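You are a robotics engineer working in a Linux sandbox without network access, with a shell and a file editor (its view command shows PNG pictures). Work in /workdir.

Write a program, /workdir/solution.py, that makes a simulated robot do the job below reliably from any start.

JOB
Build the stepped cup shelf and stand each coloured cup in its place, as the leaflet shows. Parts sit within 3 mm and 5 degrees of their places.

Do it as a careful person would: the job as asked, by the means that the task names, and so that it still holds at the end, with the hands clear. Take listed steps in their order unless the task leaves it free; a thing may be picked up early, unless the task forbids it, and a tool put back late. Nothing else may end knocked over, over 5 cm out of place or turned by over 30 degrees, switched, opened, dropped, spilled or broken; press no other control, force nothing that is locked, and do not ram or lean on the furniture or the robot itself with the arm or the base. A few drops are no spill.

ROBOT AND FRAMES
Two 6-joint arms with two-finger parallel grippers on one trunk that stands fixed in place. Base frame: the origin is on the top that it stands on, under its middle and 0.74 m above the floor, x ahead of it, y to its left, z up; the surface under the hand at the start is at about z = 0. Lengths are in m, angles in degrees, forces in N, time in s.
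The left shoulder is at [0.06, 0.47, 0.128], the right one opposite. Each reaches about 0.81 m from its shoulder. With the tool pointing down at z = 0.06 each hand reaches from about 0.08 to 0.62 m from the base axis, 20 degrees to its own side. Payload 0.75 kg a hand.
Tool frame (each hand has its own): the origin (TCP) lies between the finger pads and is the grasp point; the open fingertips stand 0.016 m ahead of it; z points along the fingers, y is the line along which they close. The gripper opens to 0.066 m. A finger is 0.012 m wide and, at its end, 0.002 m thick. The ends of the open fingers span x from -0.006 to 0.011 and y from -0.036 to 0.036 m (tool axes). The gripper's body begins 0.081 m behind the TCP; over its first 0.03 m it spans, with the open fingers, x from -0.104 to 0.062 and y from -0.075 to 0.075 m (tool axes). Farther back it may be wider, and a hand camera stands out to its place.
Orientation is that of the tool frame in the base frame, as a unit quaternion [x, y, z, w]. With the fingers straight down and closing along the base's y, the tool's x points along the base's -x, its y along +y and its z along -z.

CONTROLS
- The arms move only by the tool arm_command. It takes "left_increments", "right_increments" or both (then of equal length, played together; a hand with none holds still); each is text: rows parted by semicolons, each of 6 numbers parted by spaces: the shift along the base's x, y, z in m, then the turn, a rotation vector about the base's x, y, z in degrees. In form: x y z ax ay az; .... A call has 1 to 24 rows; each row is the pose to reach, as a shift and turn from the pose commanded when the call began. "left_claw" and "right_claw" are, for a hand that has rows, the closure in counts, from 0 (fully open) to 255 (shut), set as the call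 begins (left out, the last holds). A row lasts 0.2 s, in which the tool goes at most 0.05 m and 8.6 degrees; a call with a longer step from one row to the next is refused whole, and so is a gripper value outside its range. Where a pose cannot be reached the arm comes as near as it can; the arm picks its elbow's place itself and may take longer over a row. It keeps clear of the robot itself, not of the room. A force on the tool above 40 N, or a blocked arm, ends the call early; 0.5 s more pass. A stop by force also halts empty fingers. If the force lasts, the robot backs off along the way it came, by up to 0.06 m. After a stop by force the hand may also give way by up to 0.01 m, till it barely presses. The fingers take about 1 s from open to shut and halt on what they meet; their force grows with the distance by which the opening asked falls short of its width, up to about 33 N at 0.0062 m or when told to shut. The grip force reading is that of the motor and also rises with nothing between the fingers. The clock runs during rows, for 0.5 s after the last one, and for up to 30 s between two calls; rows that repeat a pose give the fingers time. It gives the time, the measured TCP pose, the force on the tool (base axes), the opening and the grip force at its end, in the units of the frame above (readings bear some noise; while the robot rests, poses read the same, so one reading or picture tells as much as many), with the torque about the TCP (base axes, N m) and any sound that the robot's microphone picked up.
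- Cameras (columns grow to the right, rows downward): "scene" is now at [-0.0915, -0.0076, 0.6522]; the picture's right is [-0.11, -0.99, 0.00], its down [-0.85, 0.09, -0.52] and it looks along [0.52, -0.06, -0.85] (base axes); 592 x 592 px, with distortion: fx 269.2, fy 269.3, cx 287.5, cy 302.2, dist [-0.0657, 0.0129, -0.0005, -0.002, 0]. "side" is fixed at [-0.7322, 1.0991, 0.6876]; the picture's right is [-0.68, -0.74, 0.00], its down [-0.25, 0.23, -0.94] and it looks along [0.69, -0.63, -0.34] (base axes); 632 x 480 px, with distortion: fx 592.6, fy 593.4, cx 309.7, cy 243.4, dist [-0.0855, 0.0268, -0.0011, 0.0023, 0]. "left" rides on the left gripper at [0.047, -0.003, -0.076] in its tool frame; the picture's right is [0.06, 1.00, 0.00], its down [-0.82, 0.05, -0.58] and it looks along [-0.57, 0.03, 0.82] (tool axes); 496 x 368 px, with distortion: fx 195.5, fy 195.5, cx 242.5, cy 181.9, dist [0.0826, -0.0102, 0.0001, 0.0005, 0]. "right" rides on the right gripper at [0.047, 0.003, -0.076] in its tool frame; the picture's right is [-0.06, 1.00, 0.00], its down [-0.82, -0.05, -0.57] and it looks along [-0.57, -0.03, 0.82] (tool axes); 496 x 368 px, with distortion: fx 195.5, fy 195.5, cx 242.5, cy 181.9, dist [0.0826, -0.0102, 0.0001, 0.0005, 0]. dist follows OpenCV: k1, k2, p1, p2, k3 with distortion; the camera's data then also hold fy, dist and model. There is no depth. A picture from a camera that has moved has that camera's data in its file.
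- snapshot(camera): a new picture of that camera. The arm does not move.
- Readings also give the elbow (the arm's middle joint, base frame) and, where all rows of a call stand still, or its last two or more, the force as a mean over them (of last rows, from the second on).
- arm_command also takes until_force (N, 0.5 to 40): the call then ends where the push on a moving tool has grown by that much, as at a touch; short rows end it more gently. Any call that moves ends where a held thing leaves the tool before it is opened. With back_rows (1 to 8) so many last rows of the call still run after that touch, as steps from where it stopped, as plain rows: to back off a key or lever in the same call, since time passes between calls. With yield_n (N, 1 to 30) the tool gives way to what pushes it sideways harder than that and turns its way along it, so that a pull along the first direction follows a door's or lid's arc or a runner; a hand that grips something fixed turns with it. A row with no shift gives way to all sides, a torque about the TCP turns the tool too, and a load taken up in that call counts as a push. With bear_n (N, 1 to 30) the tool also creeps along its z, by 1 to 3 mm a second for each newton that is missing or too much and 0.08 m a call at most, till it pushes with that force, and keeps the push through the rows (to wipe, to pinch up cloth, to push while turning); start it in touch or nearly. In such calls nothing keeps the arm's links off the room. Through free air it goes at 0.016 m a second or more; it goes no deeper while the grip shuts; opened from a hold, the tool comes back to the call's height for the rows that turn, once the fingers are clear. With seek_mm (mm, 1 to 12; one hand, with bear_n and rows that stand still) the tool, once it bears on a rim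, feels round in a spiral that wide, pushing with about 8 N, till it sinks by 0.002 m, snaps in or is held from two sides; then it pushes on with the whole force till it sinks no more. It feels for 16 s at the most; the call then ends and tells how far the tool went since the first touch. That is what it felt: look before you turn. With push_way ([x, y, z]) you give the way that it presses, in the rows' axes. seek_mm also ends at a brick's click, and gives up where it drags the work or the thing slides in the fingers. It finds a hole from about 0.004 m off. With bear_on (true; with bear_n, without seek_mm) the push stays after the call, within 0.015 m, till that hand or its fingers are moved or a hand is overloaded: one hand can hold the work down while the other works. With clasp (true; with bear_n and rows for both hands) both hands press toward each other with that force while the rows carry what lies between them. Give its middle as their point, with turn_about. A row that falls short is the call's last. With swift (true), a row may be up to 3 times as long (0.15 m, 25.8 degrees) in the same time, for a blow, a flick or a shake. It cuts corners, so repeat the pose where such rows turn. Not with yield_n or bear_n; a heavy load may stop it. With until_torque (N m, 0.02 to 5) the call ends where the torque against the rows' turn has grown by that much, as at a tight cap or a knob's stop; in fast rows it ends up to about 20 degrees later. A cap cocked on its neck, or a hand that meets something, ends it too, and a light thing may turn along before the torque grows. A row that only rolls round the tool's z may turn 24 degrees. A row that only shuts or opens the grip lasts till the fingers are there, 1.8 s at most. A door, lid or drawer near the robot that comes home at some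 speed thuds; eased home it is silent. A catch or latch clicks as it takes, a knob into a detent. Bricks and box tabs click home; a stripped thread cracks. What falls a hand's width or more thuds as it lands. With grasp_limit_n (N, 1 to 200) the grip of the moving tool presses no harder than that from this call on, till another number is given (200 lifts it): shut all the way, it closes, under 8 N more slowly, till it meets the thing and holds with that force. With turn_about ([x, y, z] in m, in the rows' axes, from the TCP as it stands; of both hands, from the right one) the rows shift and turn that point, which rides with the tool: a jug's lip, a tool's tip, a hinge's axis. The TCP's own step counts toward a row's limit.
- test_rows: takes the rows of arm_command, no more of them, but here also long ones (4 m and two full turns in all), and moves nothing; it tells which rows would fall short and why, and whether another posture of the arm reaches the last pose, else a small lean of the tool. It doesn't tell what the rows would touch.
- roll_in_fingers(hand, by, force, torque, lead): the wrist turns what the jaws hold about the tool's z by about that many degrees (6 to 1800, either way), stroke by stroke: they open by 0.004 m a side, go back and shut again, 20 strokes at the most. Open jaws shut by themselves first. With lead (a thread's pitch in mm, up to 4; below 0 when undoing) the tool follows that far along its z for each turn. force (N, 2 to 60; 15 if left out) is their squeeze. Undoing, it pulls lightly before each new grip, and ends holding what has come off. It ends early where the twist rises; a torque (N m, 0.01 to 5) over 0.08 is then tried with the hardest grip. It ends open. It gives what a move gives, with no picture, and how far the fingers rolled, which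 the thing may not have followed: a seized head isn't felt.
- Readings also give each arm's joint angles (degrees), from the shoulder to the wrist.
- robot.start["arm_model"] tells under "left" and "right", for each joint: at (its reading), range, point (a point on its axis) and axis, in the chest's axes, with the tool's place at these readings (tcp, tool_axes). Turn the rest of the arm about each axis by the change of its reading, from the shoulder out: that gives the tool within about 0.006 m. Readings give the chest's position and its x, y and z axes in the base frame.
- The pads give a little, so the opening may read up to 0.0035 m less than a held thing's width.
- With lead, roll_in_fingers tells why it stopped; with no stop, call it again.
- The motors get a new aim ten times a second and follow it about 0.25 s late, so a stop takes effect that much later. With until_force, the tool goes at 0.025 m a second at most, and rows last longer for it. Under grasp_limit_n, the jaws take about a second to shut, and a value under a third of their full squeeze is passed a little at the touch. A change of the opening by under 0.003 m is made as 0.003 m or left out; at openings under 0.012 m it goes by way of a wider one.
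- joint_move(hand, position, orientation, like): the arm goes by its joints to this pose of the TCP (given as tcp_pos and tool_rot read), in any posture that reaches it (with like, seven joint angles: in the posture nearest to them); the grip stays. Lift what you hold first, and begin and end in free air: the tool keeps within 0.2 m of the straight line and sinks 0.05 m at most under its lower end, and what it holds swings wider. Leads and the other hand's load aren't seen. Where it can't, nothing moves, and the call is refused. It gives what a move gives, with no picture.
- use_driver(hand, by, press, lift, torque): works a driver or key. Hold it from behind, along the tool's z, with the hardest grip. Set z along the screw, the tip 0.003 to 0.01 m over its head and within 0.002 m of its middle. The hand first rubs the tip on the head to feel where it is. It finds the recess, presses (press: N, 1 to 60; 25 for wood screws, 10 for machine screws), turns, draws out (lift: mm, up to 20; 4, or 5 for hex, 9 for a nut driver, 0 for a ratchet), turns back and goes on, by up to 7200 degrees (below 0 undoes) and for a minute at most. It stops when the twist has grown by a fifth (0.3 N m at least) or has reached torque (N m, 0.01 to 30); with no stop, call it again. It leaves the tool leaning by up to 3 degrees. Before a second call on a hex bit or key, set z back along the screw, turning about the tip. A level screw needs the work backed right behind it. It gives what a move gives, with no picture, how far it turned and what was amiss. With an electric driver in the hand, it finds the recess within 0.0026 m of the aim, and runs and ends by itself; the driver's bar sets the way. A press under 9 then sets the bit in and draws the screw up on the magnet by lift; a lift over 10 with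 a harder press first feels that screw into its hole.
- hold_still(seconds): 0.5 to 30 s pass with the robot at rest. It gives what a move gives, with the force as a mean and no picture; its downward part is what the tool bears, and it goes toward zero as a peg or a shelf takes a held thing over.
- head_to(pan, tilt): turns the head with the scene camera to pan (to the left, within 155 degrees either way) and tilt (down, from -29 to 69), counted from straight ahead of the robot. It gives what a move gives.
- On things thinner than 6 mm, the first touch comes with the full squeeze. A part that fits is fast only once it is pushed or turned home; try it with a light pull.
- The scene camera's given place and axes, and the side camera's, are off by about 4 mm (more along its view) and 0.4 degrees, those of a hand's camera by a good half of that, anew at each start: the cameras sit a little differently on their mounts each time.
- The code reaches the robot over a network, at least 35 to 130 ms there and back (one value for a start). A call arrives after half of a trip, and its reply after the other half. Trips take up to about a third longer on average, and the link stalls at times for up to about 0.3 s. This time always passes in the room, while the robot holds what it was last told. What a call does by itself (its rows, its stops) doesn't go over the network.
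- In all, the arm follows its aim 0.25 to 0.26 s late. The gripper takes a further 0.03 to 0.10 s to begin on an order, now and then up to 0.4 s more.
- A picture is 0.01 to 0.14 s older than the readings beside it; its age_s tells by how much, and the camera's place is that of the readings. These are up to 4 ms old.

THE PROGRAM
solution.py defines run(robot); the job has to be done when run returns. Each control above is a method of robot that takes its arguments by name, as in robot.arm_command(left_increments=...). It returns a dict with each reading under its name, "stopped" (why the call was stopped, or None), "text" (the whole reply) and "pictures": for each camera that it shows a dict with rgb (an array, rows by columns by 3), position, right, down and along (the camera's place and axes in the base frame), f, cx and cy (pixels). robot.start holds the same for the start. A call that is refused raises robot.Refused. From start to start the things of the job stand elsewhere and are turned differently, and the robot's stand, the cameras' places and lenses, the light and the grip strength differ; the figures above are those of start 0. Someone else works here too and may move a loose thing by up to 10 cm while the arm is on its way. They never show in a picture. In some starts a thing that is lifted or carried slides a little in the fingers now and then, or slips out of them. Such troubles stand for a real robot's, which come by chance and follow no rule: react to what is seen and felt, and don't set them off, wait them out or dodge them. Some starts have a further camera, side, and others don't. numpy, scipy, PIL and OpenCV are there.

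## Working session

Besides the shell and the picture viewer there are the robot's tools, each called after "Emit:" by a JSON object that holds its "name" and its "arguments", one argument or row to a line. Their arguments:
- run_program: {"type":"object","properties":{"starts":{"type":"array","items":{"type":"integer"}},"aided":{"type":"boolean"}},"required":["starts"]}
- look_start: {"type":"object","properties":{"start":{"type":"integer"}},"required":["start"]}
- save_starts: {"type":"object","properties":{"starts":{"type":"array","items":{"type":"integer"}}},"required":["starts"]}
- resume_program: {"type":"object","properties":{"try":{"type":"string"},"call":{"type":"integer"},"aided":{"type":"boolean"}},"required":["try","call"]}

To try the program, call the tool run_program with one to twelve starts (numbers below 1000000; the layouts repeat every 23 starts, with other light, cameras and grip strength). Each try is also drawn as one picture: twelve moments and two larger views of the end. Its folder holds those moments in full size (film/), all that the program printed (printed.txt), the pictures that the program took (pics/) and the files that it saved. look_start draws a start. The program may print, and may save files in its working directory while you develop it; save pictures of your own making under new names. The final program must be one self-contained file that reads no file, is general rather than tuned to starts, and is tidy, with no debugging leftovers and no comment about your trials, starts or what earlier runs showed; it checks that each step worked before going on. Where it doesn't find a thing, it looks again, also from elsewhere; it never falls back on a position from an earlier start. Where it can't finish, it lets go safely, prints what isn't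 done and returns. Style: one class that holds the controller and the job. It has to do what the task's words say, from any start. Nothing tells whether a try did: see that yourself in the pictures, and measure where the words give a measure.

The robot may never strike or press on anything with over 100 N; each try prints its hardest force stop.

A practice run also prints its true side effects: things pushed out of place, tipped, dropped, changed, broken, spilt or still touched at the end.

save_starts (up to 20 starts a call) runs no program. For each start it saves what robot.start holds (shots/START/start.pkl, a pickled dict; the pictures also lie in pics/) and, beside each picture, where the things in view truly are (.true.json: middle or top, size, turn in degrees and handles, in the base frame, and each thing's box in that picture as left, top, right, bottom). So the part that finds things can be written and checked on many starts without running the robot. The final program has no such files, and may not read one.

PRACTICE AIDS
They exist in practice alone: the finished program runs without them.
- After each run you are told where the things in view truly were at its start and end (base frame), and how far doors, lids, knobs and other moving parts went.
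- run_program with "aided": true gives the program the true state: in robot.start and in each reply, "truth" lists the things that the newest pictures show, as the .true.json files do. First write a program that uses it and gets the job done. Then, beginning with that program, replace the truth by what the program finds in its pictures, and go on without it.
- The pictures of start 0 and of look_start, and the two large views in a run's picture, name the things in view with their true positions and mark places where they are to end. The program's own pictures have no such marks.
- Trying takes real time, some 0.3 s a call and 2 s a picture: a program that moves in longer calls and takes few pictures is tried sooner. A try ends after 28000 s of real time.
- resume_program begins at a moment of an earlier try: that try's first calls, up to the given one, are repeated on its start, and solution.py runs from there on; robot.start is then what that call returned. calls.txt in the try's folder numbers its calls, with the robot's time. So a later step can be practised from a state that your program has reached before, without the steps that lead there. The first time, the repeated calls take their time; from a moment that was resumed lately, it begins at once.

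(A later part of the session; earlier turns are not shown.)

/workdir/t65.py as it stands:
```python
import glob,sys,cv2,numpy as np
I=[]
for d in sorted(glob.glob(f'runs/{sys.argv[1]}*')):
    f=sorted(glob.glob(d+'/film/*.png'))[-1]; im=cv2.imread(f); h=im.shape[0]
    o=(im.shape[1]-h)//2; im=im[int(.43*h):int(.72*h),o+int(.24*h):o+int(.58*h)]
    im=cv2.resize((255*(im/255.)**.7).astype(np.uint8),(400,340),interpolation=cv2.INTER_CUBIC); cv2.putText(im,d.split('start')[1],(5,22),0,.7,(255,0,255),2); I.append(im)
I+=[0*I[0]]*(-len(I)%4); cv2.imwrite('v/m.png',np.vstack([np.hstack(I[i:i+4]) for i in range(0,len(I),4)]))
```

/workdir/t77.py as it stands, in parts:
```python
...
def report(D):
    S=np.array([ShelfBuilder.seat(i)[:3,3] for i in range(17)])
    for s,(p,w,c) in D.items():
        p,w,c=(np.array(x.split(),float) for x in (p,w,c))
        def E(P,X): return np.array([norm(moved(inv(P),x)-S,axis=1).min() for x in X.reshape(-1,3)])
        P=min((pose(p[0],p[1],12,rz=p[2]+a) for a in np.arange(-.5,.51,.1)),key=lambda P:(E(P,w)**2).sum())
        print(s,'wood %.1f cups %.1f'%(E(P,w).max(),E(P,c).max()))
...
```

View /workdir/v/m.png

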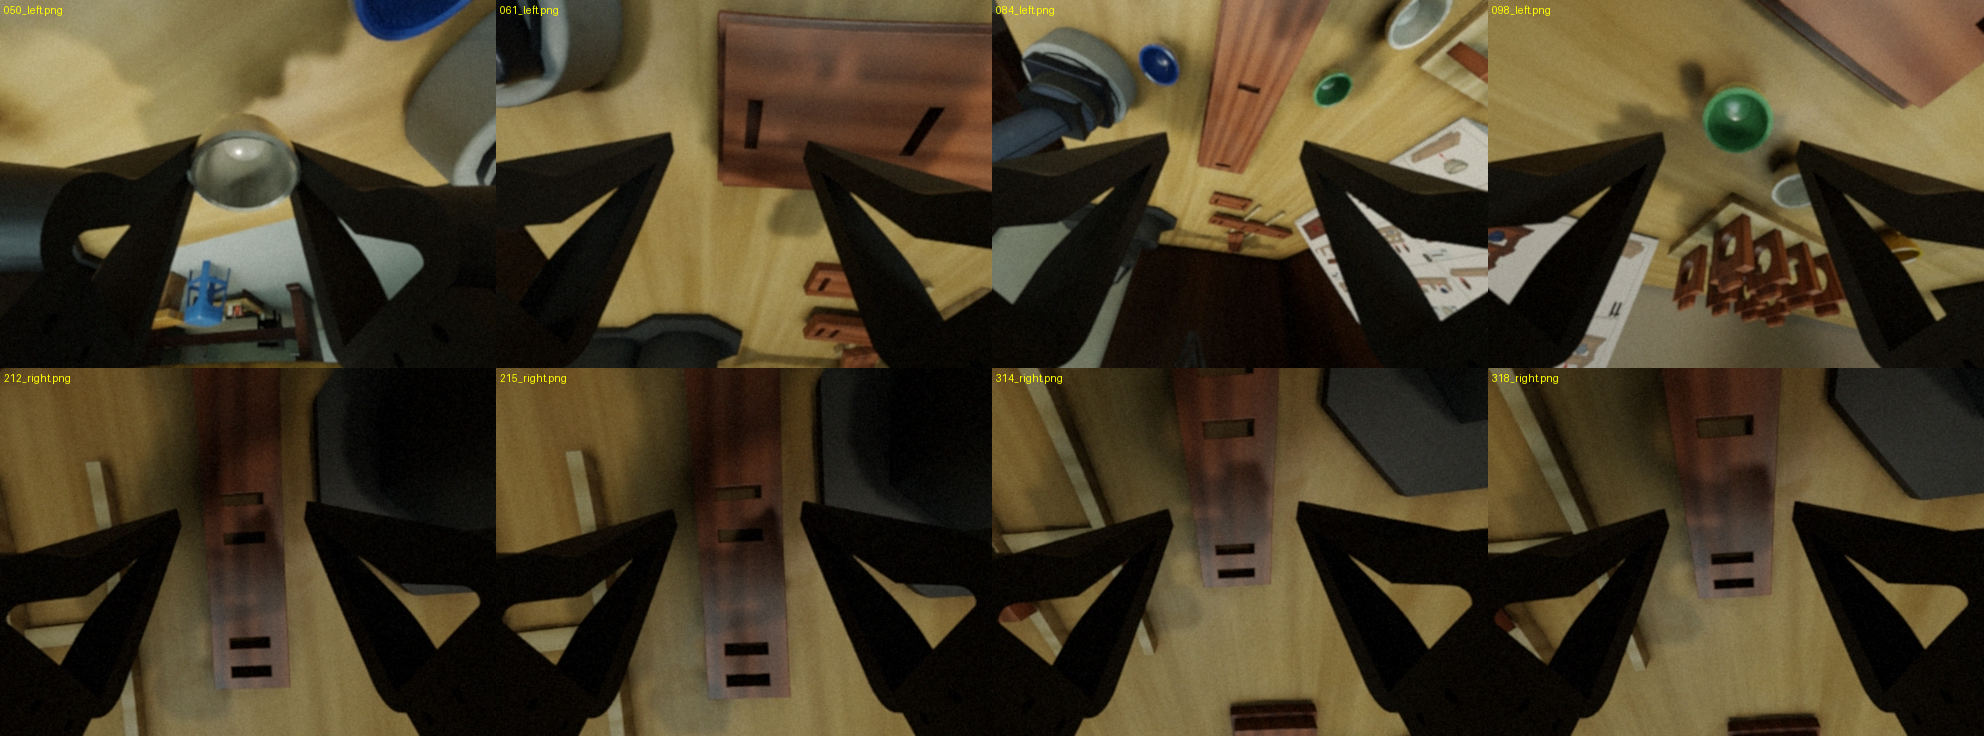

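Emit:
{"name": "run_program", "arguments": {
  "starts": [172,173,175,177,178,179,180,181,182,183,197,199]
}}

```text
start 172: the program ran to its end; ended at 1188 s after 499 calls; force stops 0; side effects: none; picture: runs/035_start172/film.png
truly, at the start (base frame, m): shelf plinth middle [0.169, -0.058, 0.012], turned 92.0 degrees; shelf upright middle [0.326, 0.28, 0.044], turned -94.0 degrees; shelf upright middle [0.323, 0.231, 0.044], turned -94.0 degrees; shelf upright middle [0.319, 0.181, 0.044], turned -94.0 degrees; glazed cup middle [0.39, 0.452, 0.015], turned -125.0 degrees; glazed cup middle [0.036, 0.087, 0.015], turned 152.0 degrees; long shelf board middle [0.378, -0.38, 0.018], turned 4.0 degrees; shelf upright middle [0.315, 0.131, 0.044], turned -94.0 degrees; shelf upright middle [0.414, 0.274, 0.044], turned -94.0 degrees; shelf upright middle [0.41, 0.224, 0.044], turned -94.0 degrees; glazed cup middle [0.194, 0.232, 0.015], turned 79.0 degrees; glazed cup middle [0.226, 0.151, 0.015], turned -93.0 degrees; medium shelf board middle [0.414, -0.197, 0.014], turned 77.0 degrees; shelf upright middle [0.407, 0.174, 0.044], turned -94.0 degrees; shelf upright middle [0.403, 0.124, 0.044], turned -94.0 degrees; glazed cup middle [0.292, 0.387, 0.015], turned 174.0 degrees
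truly, at the end (base frame, m): shelf plinth middle [0.176, 0.051, 0.012], turned 90.0 degrees; shelf upright middle [0.177, 0.161, 0.12], turned 90.0 degrees; shelf upright middle [0.176, 0.183, 0.052], turned 90.0 degrees; shelf upright middle [0.176, 0.021, 0.052], turned 90.0 degrees; glazed cup middle [0.176, -0.029, 0.039], turned -145.0 degrees; glazed cup middle [0.177, 0.004, 0.243], turned -125.0 degrees; long shelf board middle [0.176, 0.051, 0.086], turned 90.0 degrees; shelf upright middle [0.176, -0.081, 0.052], turned 90.0 degrees; shelf upright middle [0.177, 0.043, 0.188], turned 90.0 degrees; shelf upright middle [0.177, -0.037, 0.188], turned 90.0 degrees; glazed cup middle [0.176, 0.006, 0.107], turned -5.0 degrees; glazed cup middle [0.177, 0.116, 0.107], turned -20.0 degrees; medium shelf board middle [0.177, 0.051, 0.154], turned 90.0 degrees; shelf upright middle [0.176, 0.071, 0.12], turned -90.0 degrees; shelf upright middle [0.176, -0.059, 0.12], turned -90.0 degrees; glazed cup middle [0.177, 0.117, 0.175], turned 128.0 degrees
The shelf is built, with the cups in their places.

start 173: the program ran to its end; ended at 1149 s after 596 calls; force stops 0; side effects: none; picture: runs/035_start173/film.png
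truly, at the start (base frame, m): shelf plinth middle [0.187, -0.196, 0.012], turned 87.0 degrees; shelf upright middle [0.432, 0.226, 0.044], turned -88.0 degrees; shelf upright middle [0.434, 0.176, 0.044], turned -88.0 degrees; shelf upright middle [0.436, 0.126, 0.044], turned -88.0 degrees; glazed cup middle [0.382, -0.184, 0.015], turned 115.0 degrees; glazed cup middle [0.311, 0.348, 0.015], turned -97.0 degrees; long shelf board middle [0.335, -0.431, 0.018], turned -3.0 degrees; shelf upright middle [0.438, 0.076, 0.044], turned -88.0 degrees; shelf upright middle [0.52, 0.229, 0.044], turned -88.0 degrees; shelf upright middle [0.522, 0.179, 0.044], turned -88.0 degrees; glazed cup middle [0.159, 0.151, 0.015], turned -4.0 degrees; glazed cup middle [0.344, 0.002, 0.015], turned 158.0 degrees; medium shelf board middle [0.217, -0.615, 0.006], turned -4.0 degrees; shelf upright middle [0.524, 0.129, 0.044], turned -88.0 degrees; shelf upright middle [0.525, 0.079, 0.044], turned -88.0 degrees; glazed cup middle [0.264, 0.194, 0.015], turned 21.0 degrees
truly, at the end (base frame, m): shelf plinth middle [0.159, 0.049, 0.012], turned 90.0 degrees; shelf upright middle [0.159, -0.062, 0.12], turned 90.0 degrees; shelf upright middle [0.16, 0.181, 0.052], turned 90.0 degrees; shelf upright middle [0.159, 0.019, 0.052], turned 90.0 degrees; glazed cup middle [0.158, -0.032, 0.039], turned 128.0 degrees; glazed cup middle [0.158, 0.0, 0.243], turned -52.0 degrees; long shelf board middle [0.159, 0.048, 0.086], turned 90.0 degrees; shelf upright middle [0.158, -0.083, 0.052], turned -90.0 degrees; shelf upright middle [0.159, 0.04, 0.188], turned -90.0 degrees; shelf upright middle [0.16, 0.158, 0.12], turned -90.0 degrees; glazed cup middle [0.159, 0.004, 0.107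], turned -55.0 degrees; glazed cup middle [0.159, 0.113, 0.107], turned 156.0 degrees; medium shelf board middle [0.159, 0.048, 0.154], turned 90.0 degrees; shelf upright middle [0.159, 0.068, 0.12], turned -90.0 degrees; shelf upright middle [0.158, -0.04, 0.188], turned -90.0 degrees; glazed cup middle [0.159, 0.113, 0.175], turned 19.0 degrees
The shelf is built, with the cups in their places.

start 175: the program ran to its end; ended at 1157 s after 568 calls; force stops 0; side effects: none; picture: runs/035_start175/film.png
truly, at the start (base frame, m): shelf plinth middle [0.344, 0.023, 0.012], turned -91.0 degrees; shelf upright middle [0.36, 0.374, 0.044], turned -90.0 degrees; shelf upright middle [0.36, 0.324, 0.044], turned -90.0 degrees; shelf upright middle [0.36, 0.274, 0.044], turned -90.0 degrees; glazed cup middle [0.094, 0.293, 0.015], turned -80.0 degrees; glazed cup middle [0.256, 0.221, 0.015], turned -6.0 degrees; long shelf board middle [0.306, -0.223, 0.018], turned -11.0 degrees; shelf upright middle [0.36, 0.224, 0.044], turned -90.0 degrees; shelf upright middle [0.448, 0.373, 0.044], turned -90.0 degrees; shelf upright middle [0.448, 0.323, 0.044], turned -90.0 degrees; glazed cup middle [0.242, 0.464, 0.015], turned 1.0 degrees; glazed cup middle [0.455, 0.074, 0.015], turned -15.0 degrees; medium shelf board middle [0.381, -0.482, 0.006], turned -83.0 degrees; shelf upright middle [0.448, 0.273, 0.044], turned -90.0 degrees; shelf upright middle [0.448, 0.223, 0.044], turned -90.0 degrees; glazed cup middle [0.073, 0.207, 0.015], turned 99.0 degrees
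truly, at the end (base frame, m): shelf plinth middle [0.207, 0.032, 0.012], turned -88.0 degrees; shelf upright middle [0.211, -0.079, 0.12], turned 92.0 degrees; shelf upright middle [0.204, 0.141, 0.12], turned -88.0 degrees; shelf upright middle [0.206, 0.062, 0.052], turned -88.0 degrees; glazed cup middle [0.204, 0.113, 0.039], turned -63.0 degrees; glazed cup middle [0.209, -0.019, 0.039], turned -34.0 degrees; long shelf board middle [0.207, 0.031, 0.086], turned -88.0 degrees; shelf upright middle [0.203, 0.163, 0.052], turned 92.0 degrees; shelf upright middle [0.207, 0.039, 0.188], turned 92.0 degrees; shelf upright middle [0.205, 0.119, 0.188], turned 92.0 degrees; glazed cup middle [0.207, 0.076, 0.107], turned -71.0 degrees; glazed cup middle [0.21, -0.034, 0.107], turned -38.0 degrees; medium shelf board middle [0.207, 0.031, 0.154], turned -88.0 degrees; shelf upright middle [0.208, 0.011, 0.12], turned -88.0 degrees; shelf upright middle [0.212, -0.1, 0.052], turned -88.0 degrees; glazed cup middle [0.21, -0.034, 0.175], turned 26.0 degrees
The shelf is built, with the cups in their places.

start 177: the program ran to its end; ended at 1151 s after 608 calls; force stops 0; side effects: none; picture: runs/035_start177/film.png
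truly, at the start (base frame, m): shelf plinth middle [0.22, 0.026, 0.012], turned 103.0 degrees; shelf upright middle [0.419, 0.355, 0.044], turned -84.0 degrees; shelf upright middle [0.425, 0.306, 0.044], turned -84.0 degrees; shelf upright middle [0.43, 0.256, 0.044], turned -84.0 degrees; glazed cup middle [0.45, -0.026, 0.015], turned 44.0 degrees; glazed cup middle [0.305, 0.273, 0.015], turned 155.0 degrees; long shelf board middle [0.257, -0.309, 0.018], turned -5.0 degrees; shelf upright middle [0.436, 0.206, 0.044], turned -84.0 degrees; shelf upright middle [0.507, 0.365, 0.044], turned -84.0 degrees; shelf upright middle [0.512, 0.316, 0.044], turned -84.0 degrees; glazed cup middle [0.204, 0.388, 0.015], turned -66.0 degrees; glazed cup middle [0.35, 0.101, 0.015], turned -13.0 degrees; medium shelf board middle [0.395, -0.544, 0.006], turned 155.0 degrees; shelf upright middle [0.518, 0.266, 0.044], turned -84.0 degrees; shelf upright middle [0.523, 0.216, 0.044], turned -84.0 degrees; glazed cup middle [0.199, 0.271, 0.015], turned -80.0 degrees
truly, at the end (base frame, m): shelf plinth middle [0.204, 0.045, 0.012], turned 90.0 degrees; shelf upright middle [0.204, 0.065, 0.12], turned 90.0 degrees; shelf upright middle [0.204, 0.177, 0.052], turned -90.0 degrees; shelf upright middle [0.204, 0.015, 0.052], turned 90.0 degrees; glazed cup middle [0.203, -0.035, 0.039], turned 28.0 degrees; glazed cup middle [0.203, 0.097, 0.039], turned 125.0 degrees; long shelf board middle [0.204, 0.045, 0.086], turned 90.0 degrees; shelf upright middle [0.204, -0.087, 0.052], turned 90.0 degrees; shelf upright middle [0.204, 0.036, 0.188], turned -90.0 degrees; shelf upright middle [0.204, -0.044, 0.188], turned -90.0 degrees; glazed cup middle [0.204, 0.0, 0.107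], turned -112.0 degrees; glazed cup middle [0.204, 0.11, 0.107], turned -14.0 degrees; medium shelf board middle [0.204, 0.044, 0.154], turned 90.0 degrees; shelf upright middle [0.204, 0.155, 0.12], turned -90.0 degrees; shelf upright middle [0.203, -0.065, 0.12], turned -90.0 degrees; glazed cup middle [0.204, 0.11, 0.175], turned -100.0 degrees
The shelf is built, with the cups in their places.

start 178: the program ran to its end; ended at 1275 s after 632 calls; force stops 0; side effects: none; picture: runs/035_start178/film.png
truly, at the start (base frame, m): shelf plinth middle [0.292, 0.042, 0.012], turned -86.0 degrees; shelf upright middle [0.411, 0.436, 0.044], turned -94.0 degrees; shelf upright middle [0.408, 0.386, 0.044], turned -94.0 degrees; shelf upright middle [0.405, 0.336, 0.044], turned -94.0 degrees; glazed cup middle [0.158, 0.131, 0.015], turned -165.0 degrees; glazed cup middle [0.371, 0.529, 0.015], turned -140.0 degrees; long shelf board middle [0.366, -0.266, 0.018], turned 12.0 degrees; shelf upright middle [0.401, 0.286, 0.044], turned -94.0 degrees; shelf upright middle [0.499, 0.431, 0.044], turned -94.0 degrees; shelf upright middle [0.496, 0.381, 0.044], turned -94.0 degrees; glazed cup middle [0.197, 0.359, 0.015], turned -169.0 degrees; glazed cup middle [0.304, 0.334, 0.015], turned 31.0 degrees; medium shelf board middle [0.349, -0.412, 0.016], turned -139.0 degrees; shelf upright middle [0.492, 0.331, 0.044], turned -94.0 degrees; shelf upright middle [0.489, 0.281, 0.044], turned -94.0 degrees; glazed cup middle [0.222, 0.283, 0.015], turned 31.0 degrees
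truly, at the end (base frame, m): shelf plinth middle [0.203, 0.028, 0.012], turned -90.0 degrees; shelf upright middle [0.203, 0.116, 0.188], turned -90.0 degrees; shelf upright middle [0.204, 0.137, 0.12], turned -90.0 degrees; shelf upright middle [0.204, 0.058, 0.052], turned -90.0 degrees; glazed cup middle [0.204, 0.109, 0.039], turned 151.0 degrees; glazed cup middle [0.203, 0.075, 0.243], turned 144.0 degrees; long shelf board middle [0.204, 0.027, 0.086], turned -90.0 degrees; shelf upright middle [0.203, 0.16, 0.052], turned -90.0 degrees; shelf upright middle [0.204, 0.036, 0.188], turned 91.0 degrees; shelf upright middle [0.204, -0.083, 0.12], turned 90.0 degrees; glazed cup middle [0.204, 0.072, 0.107], turned 162.0 degrees; glazed cup middle [0.204, -0.037, 0.107], turned 33.0 degrees; medium shelf board middle [0.204, 0.027, 0.154], turned -90.0 degrees; shelf upright middle [0.204, 0.007, 0.12], turned -90.0 degrees; shelf upright middle [0.204, -0.104, 0.052], turned -90.0 degrees; glazed cup middle [0.204, -0.038, 0.175], turned -85.0 degrees
The shelf is built, with the cups in their places.

start 179: the program ran to its end; ended at 1290 s after 603 calls; force stops 0; side effects: none; picture: runs/035_start179/film.png
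truly, at the start (base frame, m): shelf plinth middle [0.245, -0.153, 0.012], turned 3.0 degrees; shelf upright middle [0.401, 0.324, 0.044], turned -89.0 degrees; shelf upright middle [0.402, 0.274, 0.044], turned -89.0 degrees; shelf upright middle [0.403, 0.224, 0.044], turned -89.0 degrees; glazed cup middle [0.27, 0.442, 0.015], turned 124.0 degrees; glazed cup middle [0.188, 0.09, 0.015], turned 133.0 degrees; long shelf board middle [0.365, -0.408, 0.018], turned 2.0 degrees; shelf upright middle [0.404, 0.174, 0.044], turned -89.0 degrees; shelf upright middle [0.489, 0.326, 0.044], turned -89.0 degrees; shelf upright middle [0.49, 0.276, 0.044], turned -89.0 degrees; glazed cup middle [0.281, 0.069, 0.015], turned -30.0 degrees; glazed cup middle [0.345, -0.036, 0.015], turned -116.0 degrees; medium shelf board middle [0.314, -0.518, 0.017], turned -6.0 degrees; shelf upright middle [0.491, 0.226, 0.044], turned -89.0 degrees; shelf upright middle [0.491, 0.176, 0.044], turned -89.0 degrees; glazed cup middle [0.446, 0.448, 0.015], turned -45.0 degrees
truly, at the end (base frame, m): shelf plinth middle [0.152, 0.024, 0.012], turned -79.0 degrees; shelf upright middle [0.157, 0.005, 0.12], turned 101.0 degrees; shelf upright middle [0.178, -0.105, 0.052], turned 101.0 degrees; shelf upright middle [0.146, 0.054, 0.052], turned 101.0 degrees; glazed cup middle [0.137, 0.103, 0.039], turned 62.0 degrees; glazed cup middle [0.162, -0.026, 0.039], turned 71.0 degrees; long shelf board middle [0.152, 0.024, 0.086], turned -79.0 degrees; shelf upright middle [0.126, 0.153, 0.052], turned 101.0 degrees; shelf upright middle [0.152, 0.032, 0.188], turned -79.0 degrees; shelf upright middle [0.136, 0.111, 0.188], turned -79.0 degrees; glazed cup middle [0.144, 0.068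, 0.107], turned -94.0 degrees; glazed cup middle [0.166, -0.039, 0.107], turned -134.0 degrees; medium shelf board middle [0.153, 0.024, 0.154], turned -79.0 degrees; shelf upright middle [0.174, -0.084, 0.12], turned -79.0 degrees; shelf upright middle [0.131, 0.132, 0.12], turned -79.0 degrees; glazed cup middle [0.166, -0.04, 0.175], turned -35.0 degrees
The shelf is built, with the cups in their places.

start 180: the program ran to its end; ended at 1281 s after 809 calls; force stops 0; side effects: none; picture: runs/035_start180/film.png
truly, at the start (base frame, m): shelf plinth middle [0.33, -0.02, 0.012], turned 180.0 degrees; shelf upright middle [0.366, 0.435, 0.044], turned -91.0 degrees; shelf upright middle [0.365, 0.385, 0.044], turned -91.0 degrees; shelf upright middle [0.364, 0.335, 0.044], turned -91.0 degrees; glazed cup middle [0.624, 0.342, 0.015], turned -134.0 degrees; glazed cup middle [0.329, 0.544, 0.015], turned 66.0 degrees; long shelf board middle [0.251, -0.25, 0.018], turned 5.0 degrees; shelf upright middle [0.363, 0.285, 0.044], turned -91.0 degrees; shelf upright middle [0.454, 0.433, 0.044], turned -91.0 degrees; shelf upright middle [0.453, 0.383, 0.044], turned -91.0 degrees; glazed cup middle [0.421, 0.106, 0.015], turned 48.0 degrees; glazed cup middle [0.253, 0.093, 0.015], turned -39.0 degrees; medium shelf board middle [0.51, -0.409, 0.006], turned 180.0 degrees; shelf upright middle [0.452, 0.333, 0.044], turned -91.0 degrees; shelf upright middle [0.451, 0.283, 0.044], turned -91.0 degrees; glazed cup middle [0.216, 0.353, 0.015], turned 180.0 degrees
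truly, at the end (base frame, m): shelf plinth middle [0.208, 0.053, 0.012], turned 90.0 degrees; shelf upright middle [0.209, -0.035, 0.188], turned -90.0 degrees; shelf upright middle [0.209, -0.057, 0.12], turned 90.0 degrees; shelf upright middle [0.208, 0.023, 0.052], turned 90.0 degrees; glazed cup middle [0.209, -0.027, 0.039], turned 166.0 degrees; glazed cup middle [0.209, 0.005, 0.243], turned 35.0 degrees; long shelf board middle [0.209, 0.053, 0.086], turned 90.0 degrees; shelf upright middle [0.208, -0.079, 0.052], turned 90.0 degrees; shelf upright middle [0.209, 0.045, 0.188], turned 90.0 degrees; shelf upright middle [0.209, 0.163, 0.12], turned 90.0 degrees; glazed cup middle [0.208, 0.008, 0.107], turned 21.0 degrees; glazed cup middle [0.209, 0.117, 0.107], turned -54.0 degrees; medium shelf board middle [0.209, 0.053, 0.154], turned 90.0 degrees; shelf upright middle [0.209, 0.073, 0.12], turned 90.0 degrees; shelf upright middle [0.209, 0.185, 0.052], turned 90.0 degrees; glazed cup middle [0.209, 0.117, 0.175], turned 148.0 degrees
The shelf is built, with the cups in their places.

start 181: the program ran to its end; ended at 1263 s after 606 calls; force stops 0; side effects: none; picture: runs/035_start181/film.png
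truly, at the start (base frame, m): shelf plinth middle [0.352, -0.029, 0.012], turned -90.0 degrees; shelf upright middle [0.396, 0.325, 0.044], turned -90.0 degrees; shelf upright middle [0.396, 0.275, 0.044], turned -90.0 degrees; shelf upright middle [0.396, 0.225, 0.044], turned -90.0 degrees; glazed cup middle [0.254, 0.026, 0.015], turned 89.0 degrees; glazed cup middle [0.293, 0.413, 0.015], turned 130.0 degrees; long shelf board middle [0.19, -0.179, 0.006], turned 85.0 degrees; shelf upright middle [0.396, 0.175, 0.044], turned -90.0 degrees; shelf upright middle [0.484, 0.325, 0.044], turned -90.0 degrees; shelf upright middle [0.484, 0.275, 0.044], turned -90.0 degrees; glazed cup middle [0.188, 0.02, 0.015], turned 1.0 degrees; glazed cup middle [0.444, 0.066, 0.015], turned -81.0 degrees; medium shelf board middle [0.482, -0.492, 0.006], turned -135.0 degrees; shelf upright middle [0.484, 0.225, 0.044], turned -90.0 degrees; shelf upright middle [0.484, 0.175, 0.044], turned -90.0 degrees; glazed cup middle [0.133, 0.308, 0.015], turned -7.0 degrees
truly, at the end (base frame, m): shelf plinth middle [0.215, 0.03, 0.012], turned -84.0 degrees; shelf upright middle [0.227, -0.08, 0.12], turned 96.0 degrees; shelf upright middle [0.229, -0.102, 0.052], turned -84.0 degrees; shelf upright middle [0.212, 0.059, 0.052], turned -84.0 degrees; glazed cup middle [0.206, 0.11, 0.039], turned 67.0 degrees; glazed cup middle [0.212, 0.077, 0.243], turned 74.0 degrees; long shelf board middle [0.215, 0.029, 0.086], turned -84.0 degrees; shelf upright middle [0.201, 0.161, 0.052], turned -84.0 degrees; shelf upright middle [0.215, 0.038, 0.188], turned -84.0 degrees; shelf upright middle [0.206, 0.117, 0.188], turned -84.0 degrees; glazed cup middle [0.211, 0.075, 0.107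], turned 8.0 degrees; glazed cup middle [0.222, -0.035, 0.107], turned -103.0 degrees; medium shelf board middle [0.216, 0.029, 0.154], turned -84.0 degrees; shelf upright middle [0.218, 0.01, 0.12], turned -84.0 degrees; shelf upright middle [0.204, 0.139, 0.12], turned -84.0 degrees; glazed cup middle [0.223, -0.035, 0.175], turned -120.0 degrees
The shelf is built, with the cups in their places.

start 182: the program ran to its end; ended at 1221 s after 695 calls; force stops 0; side effects: none; picture: runs/035_start182/film.png
truly, at the start (base frame, m): shelf plinth middle [0.348, 0.069, 0.012], turned -90.0 degrees; shelf upright middle [0.42, 0.445, 0.044], turned -92.0 degrees; shelf upright middle [0.419, 0.395, 0.044], turned -92.0 degrees; shelf upright middle [0.417, 0.345, 0.044], turned -92.0 degrees; glazed cup middle [0.282, 0.386, 0.015], turned 133.0 degrees; glazed cup middle [0.204, 0.31, 0.015], turned -62.0 degrees; long shelf board middle [0.408, -0.254, 0.018], turned -4.0 degrees; shelf upright middle [0.416, 0.295, 0.044], turned -92.0 degrees; shelf upright middle [0.508, 0.442, 0.044], turned -92.0 degrees; shelf upright middle [0.506, 0.392, 0.044], turned -92.0 degrees; glazed cup middle [0.211, 0.553, 0.015], turned 115.0 degrees; glazed cup middle [0.458, -0.058, 0.015], turned 100.0 degrees; medium shelf board middle [0.52, -0.441, 0.006], turned -11.0 degrees; shelf upright middle [0.505, 0.342, 0.044], turned -92.0 degrees; shelf upright middle [0.504, 0.292, 0.044], turned -92.0 degrees; glazed cup middle [0.273, 0.296, 0.015], turned 92.0 degrees
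truly, at the end (base frame, m): shelf plinth middle [0.201, 0.029, 0.012], turned -89.0 degrees; shelf upright middle [0.204, -0.081, 0.12], turned -89.0 degrees; shelf upright middle [0.198, 0.139, 0.12], turned -89.0 degrees; shelf upright middle [0.2, 0.059, 0.052], turned -89.0 degrees; glazed cup middle [0.199, 0.11, 0.039], turned 90.0 degrees; glazed cup middle [0.201, 0.077, 0.243], turned -91.0 degrees; long shelf board middle [0.201, 0.029, 0.086], turned -89.0 degrees; shelf upright middle [0.198, 0.161, 0.052], turned -89.0 degrees; shelf upright middle [0.201, 0.037, 0.188], turned -89.0 degrees; shelf upright middle [0.199, 0.117, 0.188], turned -89.0 degrees; glazed cup middle [0.2, 0.074, 0.107], turned 28.0 degrees; glazed cup middle [0.203, -0.037, 0.107], turned 132.0 degrees; medium shelf board middle [0.201, 0.029, 0.154], turned -89.0 degrees; shelf upright middle [0.202, 0.009, 0.12], turned -89.0 degrees; shelf upright middle [0.204, -0.103, 0.052], turned -89.0 degrees; glazed cup middle [0.203, -0.036, 0.175], turned 123.0 degrees
The shelf is built, with the cups in their places.

start 183: the program ran to its end; ended at 1371 s after 638 calls; force stops 0; side effects: none; picture: runs/035_start183/film.png
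truly, at the start (base frame, m): shelf plinth middle [0.351, -0.121, 0.012], turned -91.0 degrees; shelf upright middle [0.396, 0.225, 0.044], turned -90.0 degrees; shelf upright middle [0.396, 0.175, 0.044], turned -90.0 degrees; shelf upright middle [0.396, 0.125, 0.044], turned -90.0 degrees; glazed cup middle [0.197, 0.326, 0.015], turned 48.0 degrees; glazed cup middle [0.41, 0.335, 0.015], turned -46.0 degrees; long shelf board middle [0.223, -0.24, 0.006], turned 97.0 degrees; shelf upright middle [0.396, 0.075, 0.044], turned -90.0 degrees; shelf upright middle [0.484, 0.225, 0.044], turned -90.0 degrees; shelf upright middle [0.484, 0.175, 0.044], turned -90.0 degrees; glazed cup middle [0.168, -0.045, 0.015], turned 25.0 degrees; glazed cup middle [0.224, 0.073, 0.015], turned 17.0 degrees; medium shelf board middle [0.459, -0.586, 0.006], turned 89.0 degrees; shelf upright middle [0.484, 0.125, 0.044], turned -90.0 degrees; shelf upright middle [0.484, 0.075, 0.044], turned -90.0 degrees; glazed cup middle [0.275, 0.17, 0.015], turned -101.0 degrees
truly, at the end (base frame, m): shelf plinth middle [0.198, 0.025, 0.012], turned -89.0 degrees; shelf upright middle [0.198, 0.134, 0.12], turned 90.0 degrees; shelf upright middle [0.199, -0.107, 0.052], turned 91.0 degrees; shelf upright middle [0.198, 0.055, 0.052], turned 91.0 degrees; glazed cup middle [0.197, 0.106, 0.039], turned 19.0 degrees; glazed cup middle [0.198, 0.072, 0.243], turned -75.0 degrees; long shelf board middle [0.198, 0.024, 0.086], turned -90.0 degrees; shelf upright middle [0.197, 0.157, 0.052], turned 90.0 degrees; shelf upright middle [0.198, 0.032, 0.188], turned -90.0 degrees; shelf upright middle [0.197, 0.112, 0.188], turned -90.0 degrees; glazed cup middle [0.199, 0.07, 0.107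], turned 84.0 degrees; glazed cup middle [0.199, -0.041, 0.107], turned -58.0 degrees; medium shelf board middle [0.198, 0.024, 0.154], turned -90.0 degrees; shelf upright middle [0.199, -0.086, 0.12], turned -90.0 degrees; shelf upright middle [0.198, 0.004, 0.12], turned -90.0 degrees; glazed cup middle [0.198, -0.04, 0.175], turned -27.0 degrees
The shelf is built, with the cups in their places.

start 197: the program ran to its end; ended at 1225 s after 577 calls; force stops 0; side effects: none; picture: runs/035_start197/film.png
truly, at the start (base frame, m): shelf plinth middle [0.236, -0.097, 0.012], turned -2.0 degrees; shelf upright middle [0.336, 0.411, 0.044], turned -111.0 degrees; shelf upright middle [0.318, 0.364, 0.044], turned -111.0 degrees; shelf upright middle [0.3, 0.317, 0.044], turned -111.0 degrees; glazed cup middle [0.512, 0.298, 0.015], turned -130.0 degrees; glazed cup middle [0.038, 0.086, 0.015], turned 178.0 degrees; long shelf board middle [0.338, -0.31, 0.018], turned 1.0 degrees; shelf upright middle [0.282, 0.271, 0.044], turned -111.0 degrees; shelf upright middle [0.418, 0.379, 0.044], turned -111.0 degrees; shelf upright middle [0.4, 0.332, 0.044], turned -111.0 degrees; glazed cup middle [0.301, 0.141, 0.015], turned 8.0 degrees; glazed cup middle [0.193, 0.039, 0.015], turned 174.0 degrees; medium shelf board middle [0.452, -0.488, 0.006], turned -102.0 degrees; shelf upright middle [0.382, 0.286, 0.044], turned -111.0 degrees; shelf upright middle [0.364, 0.239, 0.044], turned -111.0 degrees; glazed cup middle [0.043, 0.252, 0.015], turned 179.0 degrees
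truly, at the end (base frame, m): shelf plinth middle [0.173, 0.03, 0.012], turned -87.0 degrees; shelf upright middle [0.169, 0.118, 0.188], turned 93.0 degrees; shelf upright middle [0.174, 0.01, 0.12], turned -87.0 degrees; shelf upright middle [0.18, -0.102, 0.052], turned 93.0 degrees; glazed cup middle [0.168, 0.111, 0.039], turned -171.0 degrees; glazed cup middle [0.175, -0.021, 0.039], turned -97.0 degrees; long shelf board middle [0.173, 0.03, 0.086], turned -87.0 degrees; shelf upright middle [0.166, 0.162, 0.052], turned 93.0 degrees; shelf upright middle [0.173, 0.038, 0.188], turned -87.0 degrees; shelf upright middle [0.179, -0.08, 0.12], turned 93.0 degrees; glazed cup middle [0.171, 0.074, 0.107], turned -21.0 degrees; glazed cup middle [0.178, -0.035, 0.107], turned -138.0 degrees; medium shelf board middle [0.173, 0.03, 0.154], turned -87.0 degrees; shelf upright middle [0.167, 0.139, 0.12], turned 93.0 degrees; shelf upright middle [0.172, 0.06, 0.052], turned 93.0 degrees; glazed cup middle [0.177, -0.035, 0.175], turned -89.0 degrees
The shelf is built, with the cups in their places.

start 199: the program ran to its end; ended at 1388 s after 678 calls; force stops 0; side effects: none; picture: runs/035_start199/film.png
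truly, at the start (base frame, m): shelf plinth middle [0.302, 0.041, 0.012], turned 94.0 degrees; shelf upright middle [0.363, 0.438, 0.044], turned -82.0 degrees; shelf upright middle [0.37, 0.389, 0.044], turned -82.0 degrees; shelf upright middle [0.377, 0.339, 0.044], turned -82.0 degrees; glazed cup middle [0.187, 0.292, 0.015], turned -126.0 degrees; glazed cup middle [0.103, 0.303, 0.015], turned 111.0 degrees; long shelf board middle [0.447, -0.272, 0.015], turned -178.0 degrees; shelf upright middle [0.384, 0.29, 0.044], turned -82.0 degrees; shelf upright middle [0.451, 0.45, 0.044], turned -82.0 degrees; shelf upright middle [0.457, 0.401, 0.044], turned -82.0 degrees; glazed cup middle [0.186, -0.041, 0.015], turned -11.0 degrees; glazed cup middle [0.162, 0.031, 0.015], turned -17.0 degrees; medium shelf board middle [0.349, -0.349, 0.018], turned -3.0 degrees; shelf upright middle [0.464, 0.351, 0.044], turned -82.0 degrees; shelf upright middle [0.471, 0.302, 0.044], turned -82.0 degrees; glazed cup middle [0.118, 0.123, 0.015], turned 69.0 degrees
truly, at the end (base frame, m): shelf plinth middle [0.208, 0.05, 0.012], turned 89.0 degrees; shelf upright middle [0.211, 0.159, 0.12], turned -91.0 degrees; shelf upright middle [0.206, -0.061, 0.12], turned 89.0 degrees; shelf upright middle [0.207, 0.019, 0.052], turned 89.0 degrees; glazed cup middle [0.206, -0.032, 0.039], turned -143.0 degrees; glazed cup middle [0.209, 0.1, 0.039], turned 112.0 degrees; long shelf board middle [0.208, 0.049, 0.086], turned 89.0 degrees; shelf upright middle [0.205, -0.083, 0.052], turned 89.0 degrees; shelf upright middle [0.208, 0.041, 0.188], turned 88.0 degrees; shelf upright middle [0.206, -0.039, 0.188], turned 89.0 degrees; glazed cup middle [0.207, 0.004, 0.107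], turned -12.0 degrees; glazed cup middle [0.21, 0.114, 0.107], turned -45.0 degrees; medium shelf board middle [0.208, 0.049, 0.154], turned 89.0 degrees; shelf upright middle [0.208, 0.069, 0.12], turned 89.0 degrees; shelf upright middle [0.211, 0.181, 0.052], turned -91.0 degrees; glazed cup middle [0.21, 0.115, 0.175], turned 115.0 degrees
The shelf is built, with the cups in their places.
```

```bash
cd /workdir && export OMP_NUM_THREADS=1 && cp solution.py final_035.py && cat > t78.py <<'E'
from t77 import report
report({172:("176 51 90","177 161 120 176 183 52 176 21 52 176 51 86 176 -81 52 177 43 188 177 -37 188 177 51 154 176 71 120 176 -59 120","176 -29 39 177 4 243 176 6 107 177 116 107 177 117 175"),
173:("159 49 90","159 -62 120 160 181 52 159 19 52 159 48 86 158 -83 52 159 40 188 160 158 120 159 48 154 159 68 120 158 -40 188","158 -32 39 158 0 243 159 4 107 159 113 107 159 113 175"),
175:("207 32 -88","211 -79 120 204 141 120 206 62 52 207 31 86 203 163 52 207 39 188 205 119 188 207 31 154 208 11 120 212 -100 52","204 113 39 209 -19 39 207 76 107 210 -34 107 210 -34 175"),
177:("204 45 90","204 65 120 204 177 52 204 15 52 204 45 86 204 -87 52 204 36 188 204 -44 188 204 44 154 204 155 120 203 -65 120","203 -35 39 203 97 39 204 0 107 204 110 107 204 110 175"),
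178:("203 28 -90","203 116 188 204 137 120 204 58 52 204 27 86 203 160 52 204 36 188 204 -83 120 204 27 154 204 7 120 204 -104 52","204 109 39 203 75 243 204 72 107 204 -37 107 204 -38 175"),
179:("152 24 -79","157 5 120 178 -105 52 146 54 52 152 24 86 126 153 52 152 32 188 136 111 188 153 24 154 174 -84 120 131 132 120","137 103 39 162 -26 39 144 68 107 166 -39 107 166 -40 175"),
180:("208 53 90","209 -35 188 209 -57 120 208 23 52 209 53 86 208 -79 52 209 45 188 209 163 120 209 53 154 209 73 120 209 185 52","209 -27 39 209 5 243 208 8 107 209 117 107 209 117 175"),
181:("215 30 -84","227 -80 120 229 -102 52 212 59 52 215 29 86 201 161 52 215 38 188 206 117 188 216 29 154 218 10 120 204 139 120","206 110 39 212 77 243 211 75 107 222 -35 107 223 -35 175"),
182:("201 29 -89","204 -81 120 198 139 120 200 59 52 201 29 86 198 161 52 201 37 188 199 117 188 201 29 154 202 9 120 204 -103 52","199 110 39 201 77 243 200 74 107 203 -37 107 203 -36 175"),
183:("198 25 -89","198 134 120 199 -107 52 198 55 52 198 24 86 197 157 52 198 32 188 197 112 188 198 24 154 199 -86 120 198 4 120","197 106 39 198 72 243 199 70 107 199 -41 107 198 -40 175"),
197:("173 30 -87","169 118 188 174 10 120 180 -102 52 173 30 86 166 162 52 173 38 188 179 -80 120 173 30 154 167 139 120 172 60 52","168 111 39 175 -21 39 171 74 107 178 -35 107 177 -35 175"),
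199:("208 50 89","211 159 120 206 -61 120 207 19 52 208 49 86 205 -83 52 208 41 188 206 -39 188 208 49 154 208 69 120 211 181 52","206 -32 39 209 100 39 207 4 107 210 114 107 210 115 175")})
E
python3 t78.py; python3 t65.py 035; for d in runs/035*; do echo $d scenes $(ls $d/pics | grep -c 'scene.png') jm $(grep joint_move $d/calls.txt | cut -d' ' -f1); done; for d in runs/03[45]*; do for n in $(grep joint_move $d/calls.txt | cut -d' ' -f1); do echo $d; awk -v n=$n '$1<=n && $4!="test_rows"{printf "%s %s(%.1f)\n",$1,substr($4,1,4),$2-t} {t=$2}' $d/calls.txt | tail -16 | tr '\n' ' '; echo; done; done
```

```text
172 wood 1.0 cups 1.4
173 wood 1.3 cups 1.2
175 wood 1.2 cups 1.7
177 wood 1.0 cups 1.5
178 wood 1.6 cups 1.5
179 wood 1.6 cups 1.6
180 wood 1.0 cups 1.4
181 wood 1.4 cups 2.2
182 wood 0.5 cups 1.2
183 wood 1.4 cups 1.4
197 wood 0.9 cups 1.6
199 wood 1.1 cups 1.2
runs/035_start172 scenes 2 jm
runs/035_start173 scenes 2 jm
runs/035_start175 scenes 3 jm
runs/035_start177 scenes 2 jm
runs/035_start178 scenes 2 jm
runs/035_start179 scenes 3 jm
runs/035_start180 scenes 5 jm
runs/035_start181 scenes 3 jm 544
runs/035_start182 scenes 4 jm
runs/035_start183 scenes 2 jm
runs/035_start197 scenes 3 jm
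runs/035_start199 scenes 3 jm
runs/034_start161
46 arm_(1.5) 47 arm_(1.6) 48 arm_(1.4) 49 arm_(1.3) 50 arm_(1.8) 51 arm_(0.9) 52 arm_(5.4) 53 arm_(2.8) 54 arm_(1.4) 55 arm_(1.2) 56 arm_(1.7) 57 arm_(2.4) 58 arm_(1.3) 59 arm_(5.7) 60 arm_(3.8) 61 join(0.8) 
runs/034_start162
98 snap(0.0) 180 arm_(5.7) 181 arm_(1.4) 182 snap(0.0) 185 arm_(1.5) 186 snap(0.1) 187 arm_(8.1) 188 arm_(1.4) 189 snap(0.0) 190 arm_(10.5) 191 arm_(0.8) 192 arm_(2.4) 193 arm_(0.7) 281 arm_(6.1) 282 arm_(1.8) 283 join(0.8) 
runs/035_start181
529 arm_(5.7) 530 arm_(5.4) 531 arm_(1.6) 532 snap(0.0) 533 arm_(2.5) 534 arm_(1.3) 535 snap(0.1) 536 arm_(2.9) 537 arm_(1.5) 538 arm_(2.2) 539 arm_(2.3) 540 arm_(1.6) 541 arm_(2.2) 542 arm_(5.4) 543 arm_(1.2) 544 join(0.7) 
```

View /workdir/v/m.png

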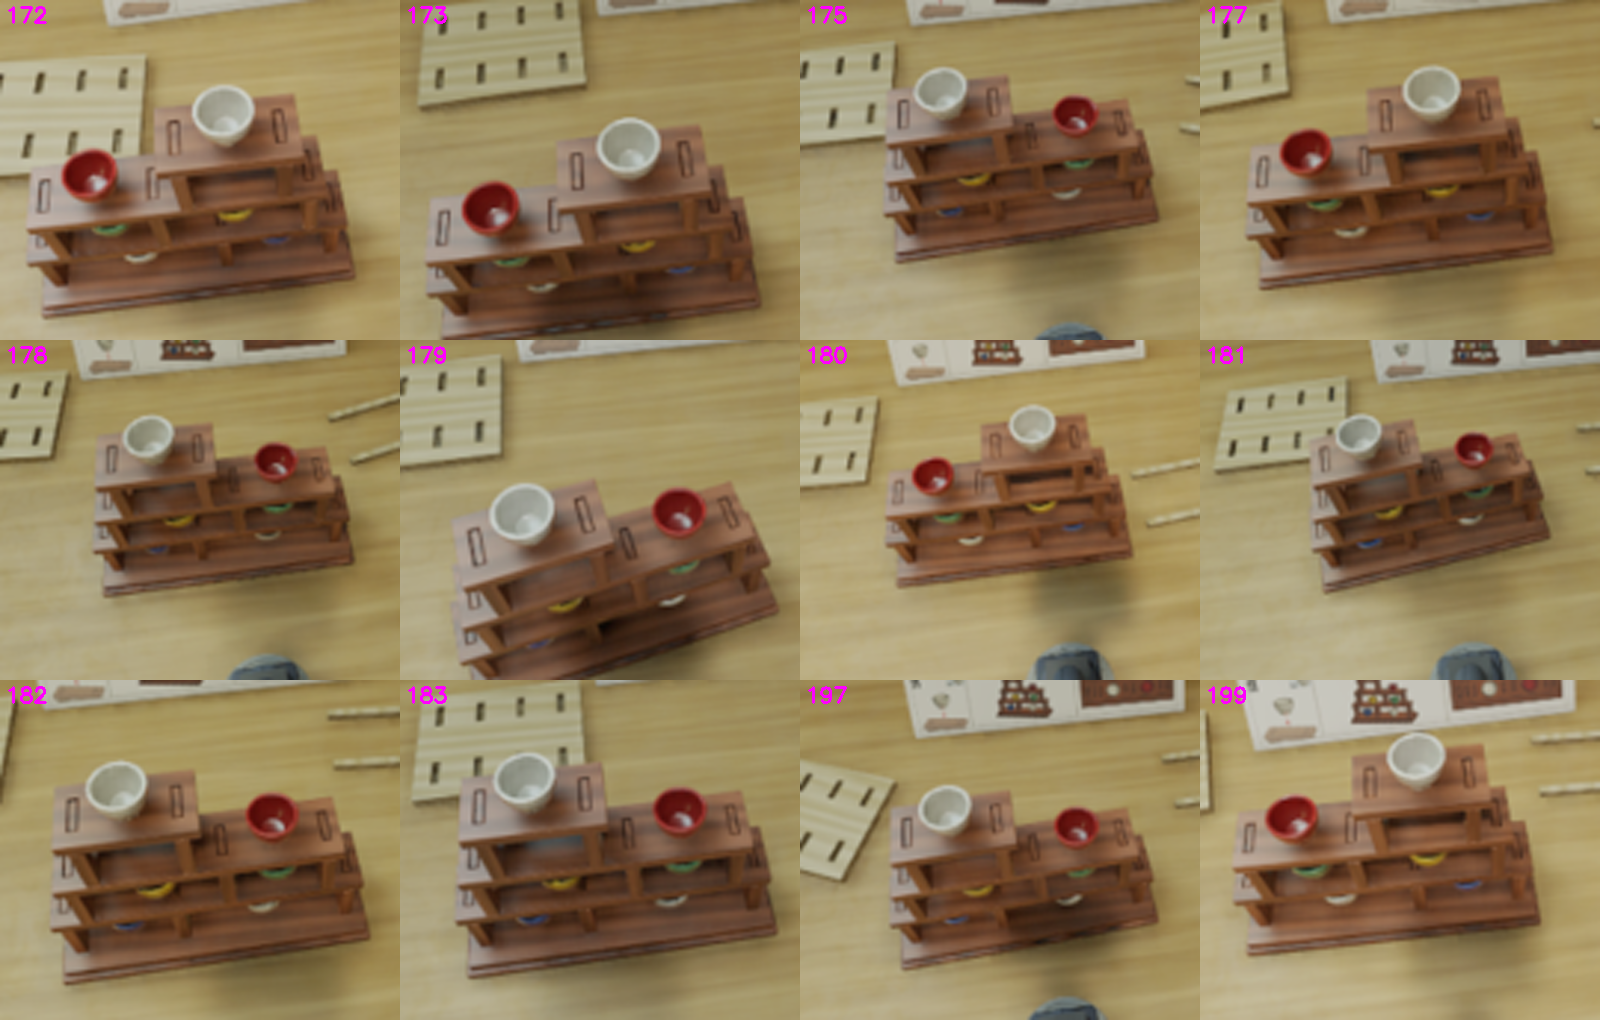

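```bash
cd /workdir && cat > solution.py <<'E'
def run(robot):
    s = robot.start
    print("stopped:", s.get("stopped"), "| sound:", s.get("sound"), "| widths", s.get("left_width"), s.get("right_width"))
    print([l[:220] for l in s["text"].split("\n") if any(w in l for w in ("short", "reach", "stopped", "thud"))])
E
```

```text
(no output)
```

Emit:
{"name": "resume_program", "arguments": {
  "try": "035_start181",
  "call": 538
}}

```text
start 181: the program ran to its end; ended at 1116 s after 0 calls; force stops 0; side effects: curio board2 is still touched; picture: runs/036_start181/film.png
truly, at the start (base frame, m): shelf plinth middle [0.352, -0.029, 0.012], turned -90.0 degrees; shelf upright middle [0.396, 0.325, 0.044], turned -90.0 degrees; shelf upright middle [0.396, 0.275, 0.044], turned -90.0 degrees; shelf upright middle [0.396, 0.225, 0.044], turned -90.0 degrees; glazed cup middle [0.254, 0.026, 0.015], turned 89.0 degrees; glazed cup middle [0.293, 0.413, 0.015], turned 130.0 degrees; long shelf board middle [0.19, -0.179, 0.006], turned 85.0 degrees; shelf upright middle [0.396, 0.175, 0.044], turned -90.0 degrees; shelf upright middle [0.484, 0.325, 0.044], turned -90.0 degrees; shelf upright middle [0.484, 0.275, 0.044], turned -90.0 degrees; glazed cup middle [0.188, 0.02, 0.015], turned 1.0 degrees; glazed cup middle [0.444, 0.066, 0.015], turned -81.0 degrees; medium shelf board middle [0.482, -0.492, 0.006], turned -135.0 degrees; shelf upright middle [0.484, 0.225, 0.044], turned -90.0 degrees; shelf upright middle [0.484, 0.175, 0.044], turned -90.0 degrees; glazed cup middle [0.133, 0.308, 0.015], turned -7.0 degrees
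truly, at the end (base frame, m): shelf plinth middle [0.215, 0.03, 0.012], turned -84.0 degrees; shelf upright middle [0.227, -0.08, 0.12], turned 96.0 degrees; shelf upright middle [0.229, -0.102, 0.052], turned -84.0 degrees; shelf upright middle [0.212, 0.059, 0.052], turned -84.0 degrees; glazed cup middle [0.206, 0.11, 0.039], turned 67.0 degrees; glazed cup middle [0.293, 0.413, 0.015], turned 130.0 degrees; long shelf board middle [0.215, 0.029, 0.086], turned -84.0 degrees; shelf upright middle [0.201, 0.161, 0.052], turned -84.0 degrees; shelf upright middle [0.215, 0.038, 0.188], turned -84.0 degrees; shelf upright middle [0.207, 0.117, 0.188], turned -84.0 degrees; glazed cup middle [0.211, 0.075, 0.107], turned 8.0 degrees; glazed cup middle [0.222, -0.035, 0.107], turned -103.0 degrees; medium shelf board middle [0.216, 0.029, 0.154], turned -84.0 degrees; shelf upright middle [0.218, 0.01, 0.12], turned -84.0 degrees; shelf upright middle [0.204, 0.139, 0.12], turned -84.0 degrees; glazed cup middle [0.223, -0.035, 0.175], turned -120.0 degrees
stopped: None | sound: None | widths 0.0659 0.057
[]
```

Emit:
{"name": "resume_program", "arguments": {
  "try": "034_start162",
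  "call": 190
}}

```text
start 162: the program ran to its end; ended at 306 s after 0 calls; force stops 0; side effects: none; picture: runs/037_start162/film.png
truly, at the start (base frame, m): shelf plinth middle [0.32, -0.027, 0.012], turned -92.0 degrees; shelf upright middle [0.395, 0.34, 0.044], turned -87.0 degrees; shelf upright middle [0.397, 0.29, 0.044], turned -87.0 degrees; shelf upright middle [0.4, 0.24, 0.044], turned -87.0 degrees; glazed cup middle [0.604, 0.291, 0.015], turned 127.0 degrees; glazed cup middle [0.171, 0.091, 0.015], turned -159.0 degrees; long shelf board middle [0.158, -0.131, 0.006], turned -95.0 degrees; shelf upright middle [0.403, 0.19, 0.044], turned -87.0 degrees; shelf upright middle [0.482, 0.345, 0.044], turned -87.0 degrees; shelf upright middle [0.485, 0.295, 0.044], turned -87.0 degrees; glazed cup middle [0.268, 0.414, 0.015], turned 25.0 degrees; glazed cup middle [0.451, 0.027, 0.015], turned 59.0 degrees; medium shelf board middle [0.219, -0.43, 0.006], turned -93.0 degrees; shelf upright middle [0.488, 0.245, 0.044], turned -87.0 degrees; shelf upright middle [0.491, 0.195, 0.044], turned -87.0 degrees; glazed cup middle [0.22, 0.233, 0.015], turned 131.0 degrees
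truly, at the end (base frame, m): shelf plinth middle [0.202, 0.03, 0.012], turned -91.0 degrees; shelf upright middle [0.395, 0.34, 0.044], turned -87.0 degrees; shelf upright middle [0.397, 0.29, 0.044], turned -87.0 degrees; shelf upright middle [0.4, 0.24, 0.044], turned -87.0 degrees; glazed cup middle [0.604, 0.291, 0.015], turned 127.0 degrees; glazed cup middle [0.078, 0.103, 0.015], turned 111.0 degrees; long shelf board middle [0.424, -0.559, 0.006], turned -151.0 degrees; shelf upright middle [0.403, 0.19, 0.044], turned -87.0 degrees; shelf upright middle [0.482, 0.345, 0.044], turned -87.0 degrees; shelf upright middle [0.485, 0.295, 0.044], turned -87.0 degrees; glazed cup middle [0.268, 0.414, 0.015], turned 25.0 degrees; glazed cup middle [0.451, 0.027, 0.015], turned 59.0 degrees; medium shelf board middle [0.219, -0.43, 0.006], turned -93.0 degrees; shelf upright middle [0.488, 0.245, 0.044], turned -87.0 degrees; shelf upright middle [0.491, 0.195, 0.044], turned -87.0 degrees; glazed cup middle [0.22, 0.233, 0.015], turned 131.0 degrees
stopped: None | sound: None | widths 0.066 0.0658
["right hand out of reach, approached as far as the arm can: row 4 (row 4: the arm would meet the robot's body; short by 0.006 m and 0.0 degrees)"]
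```

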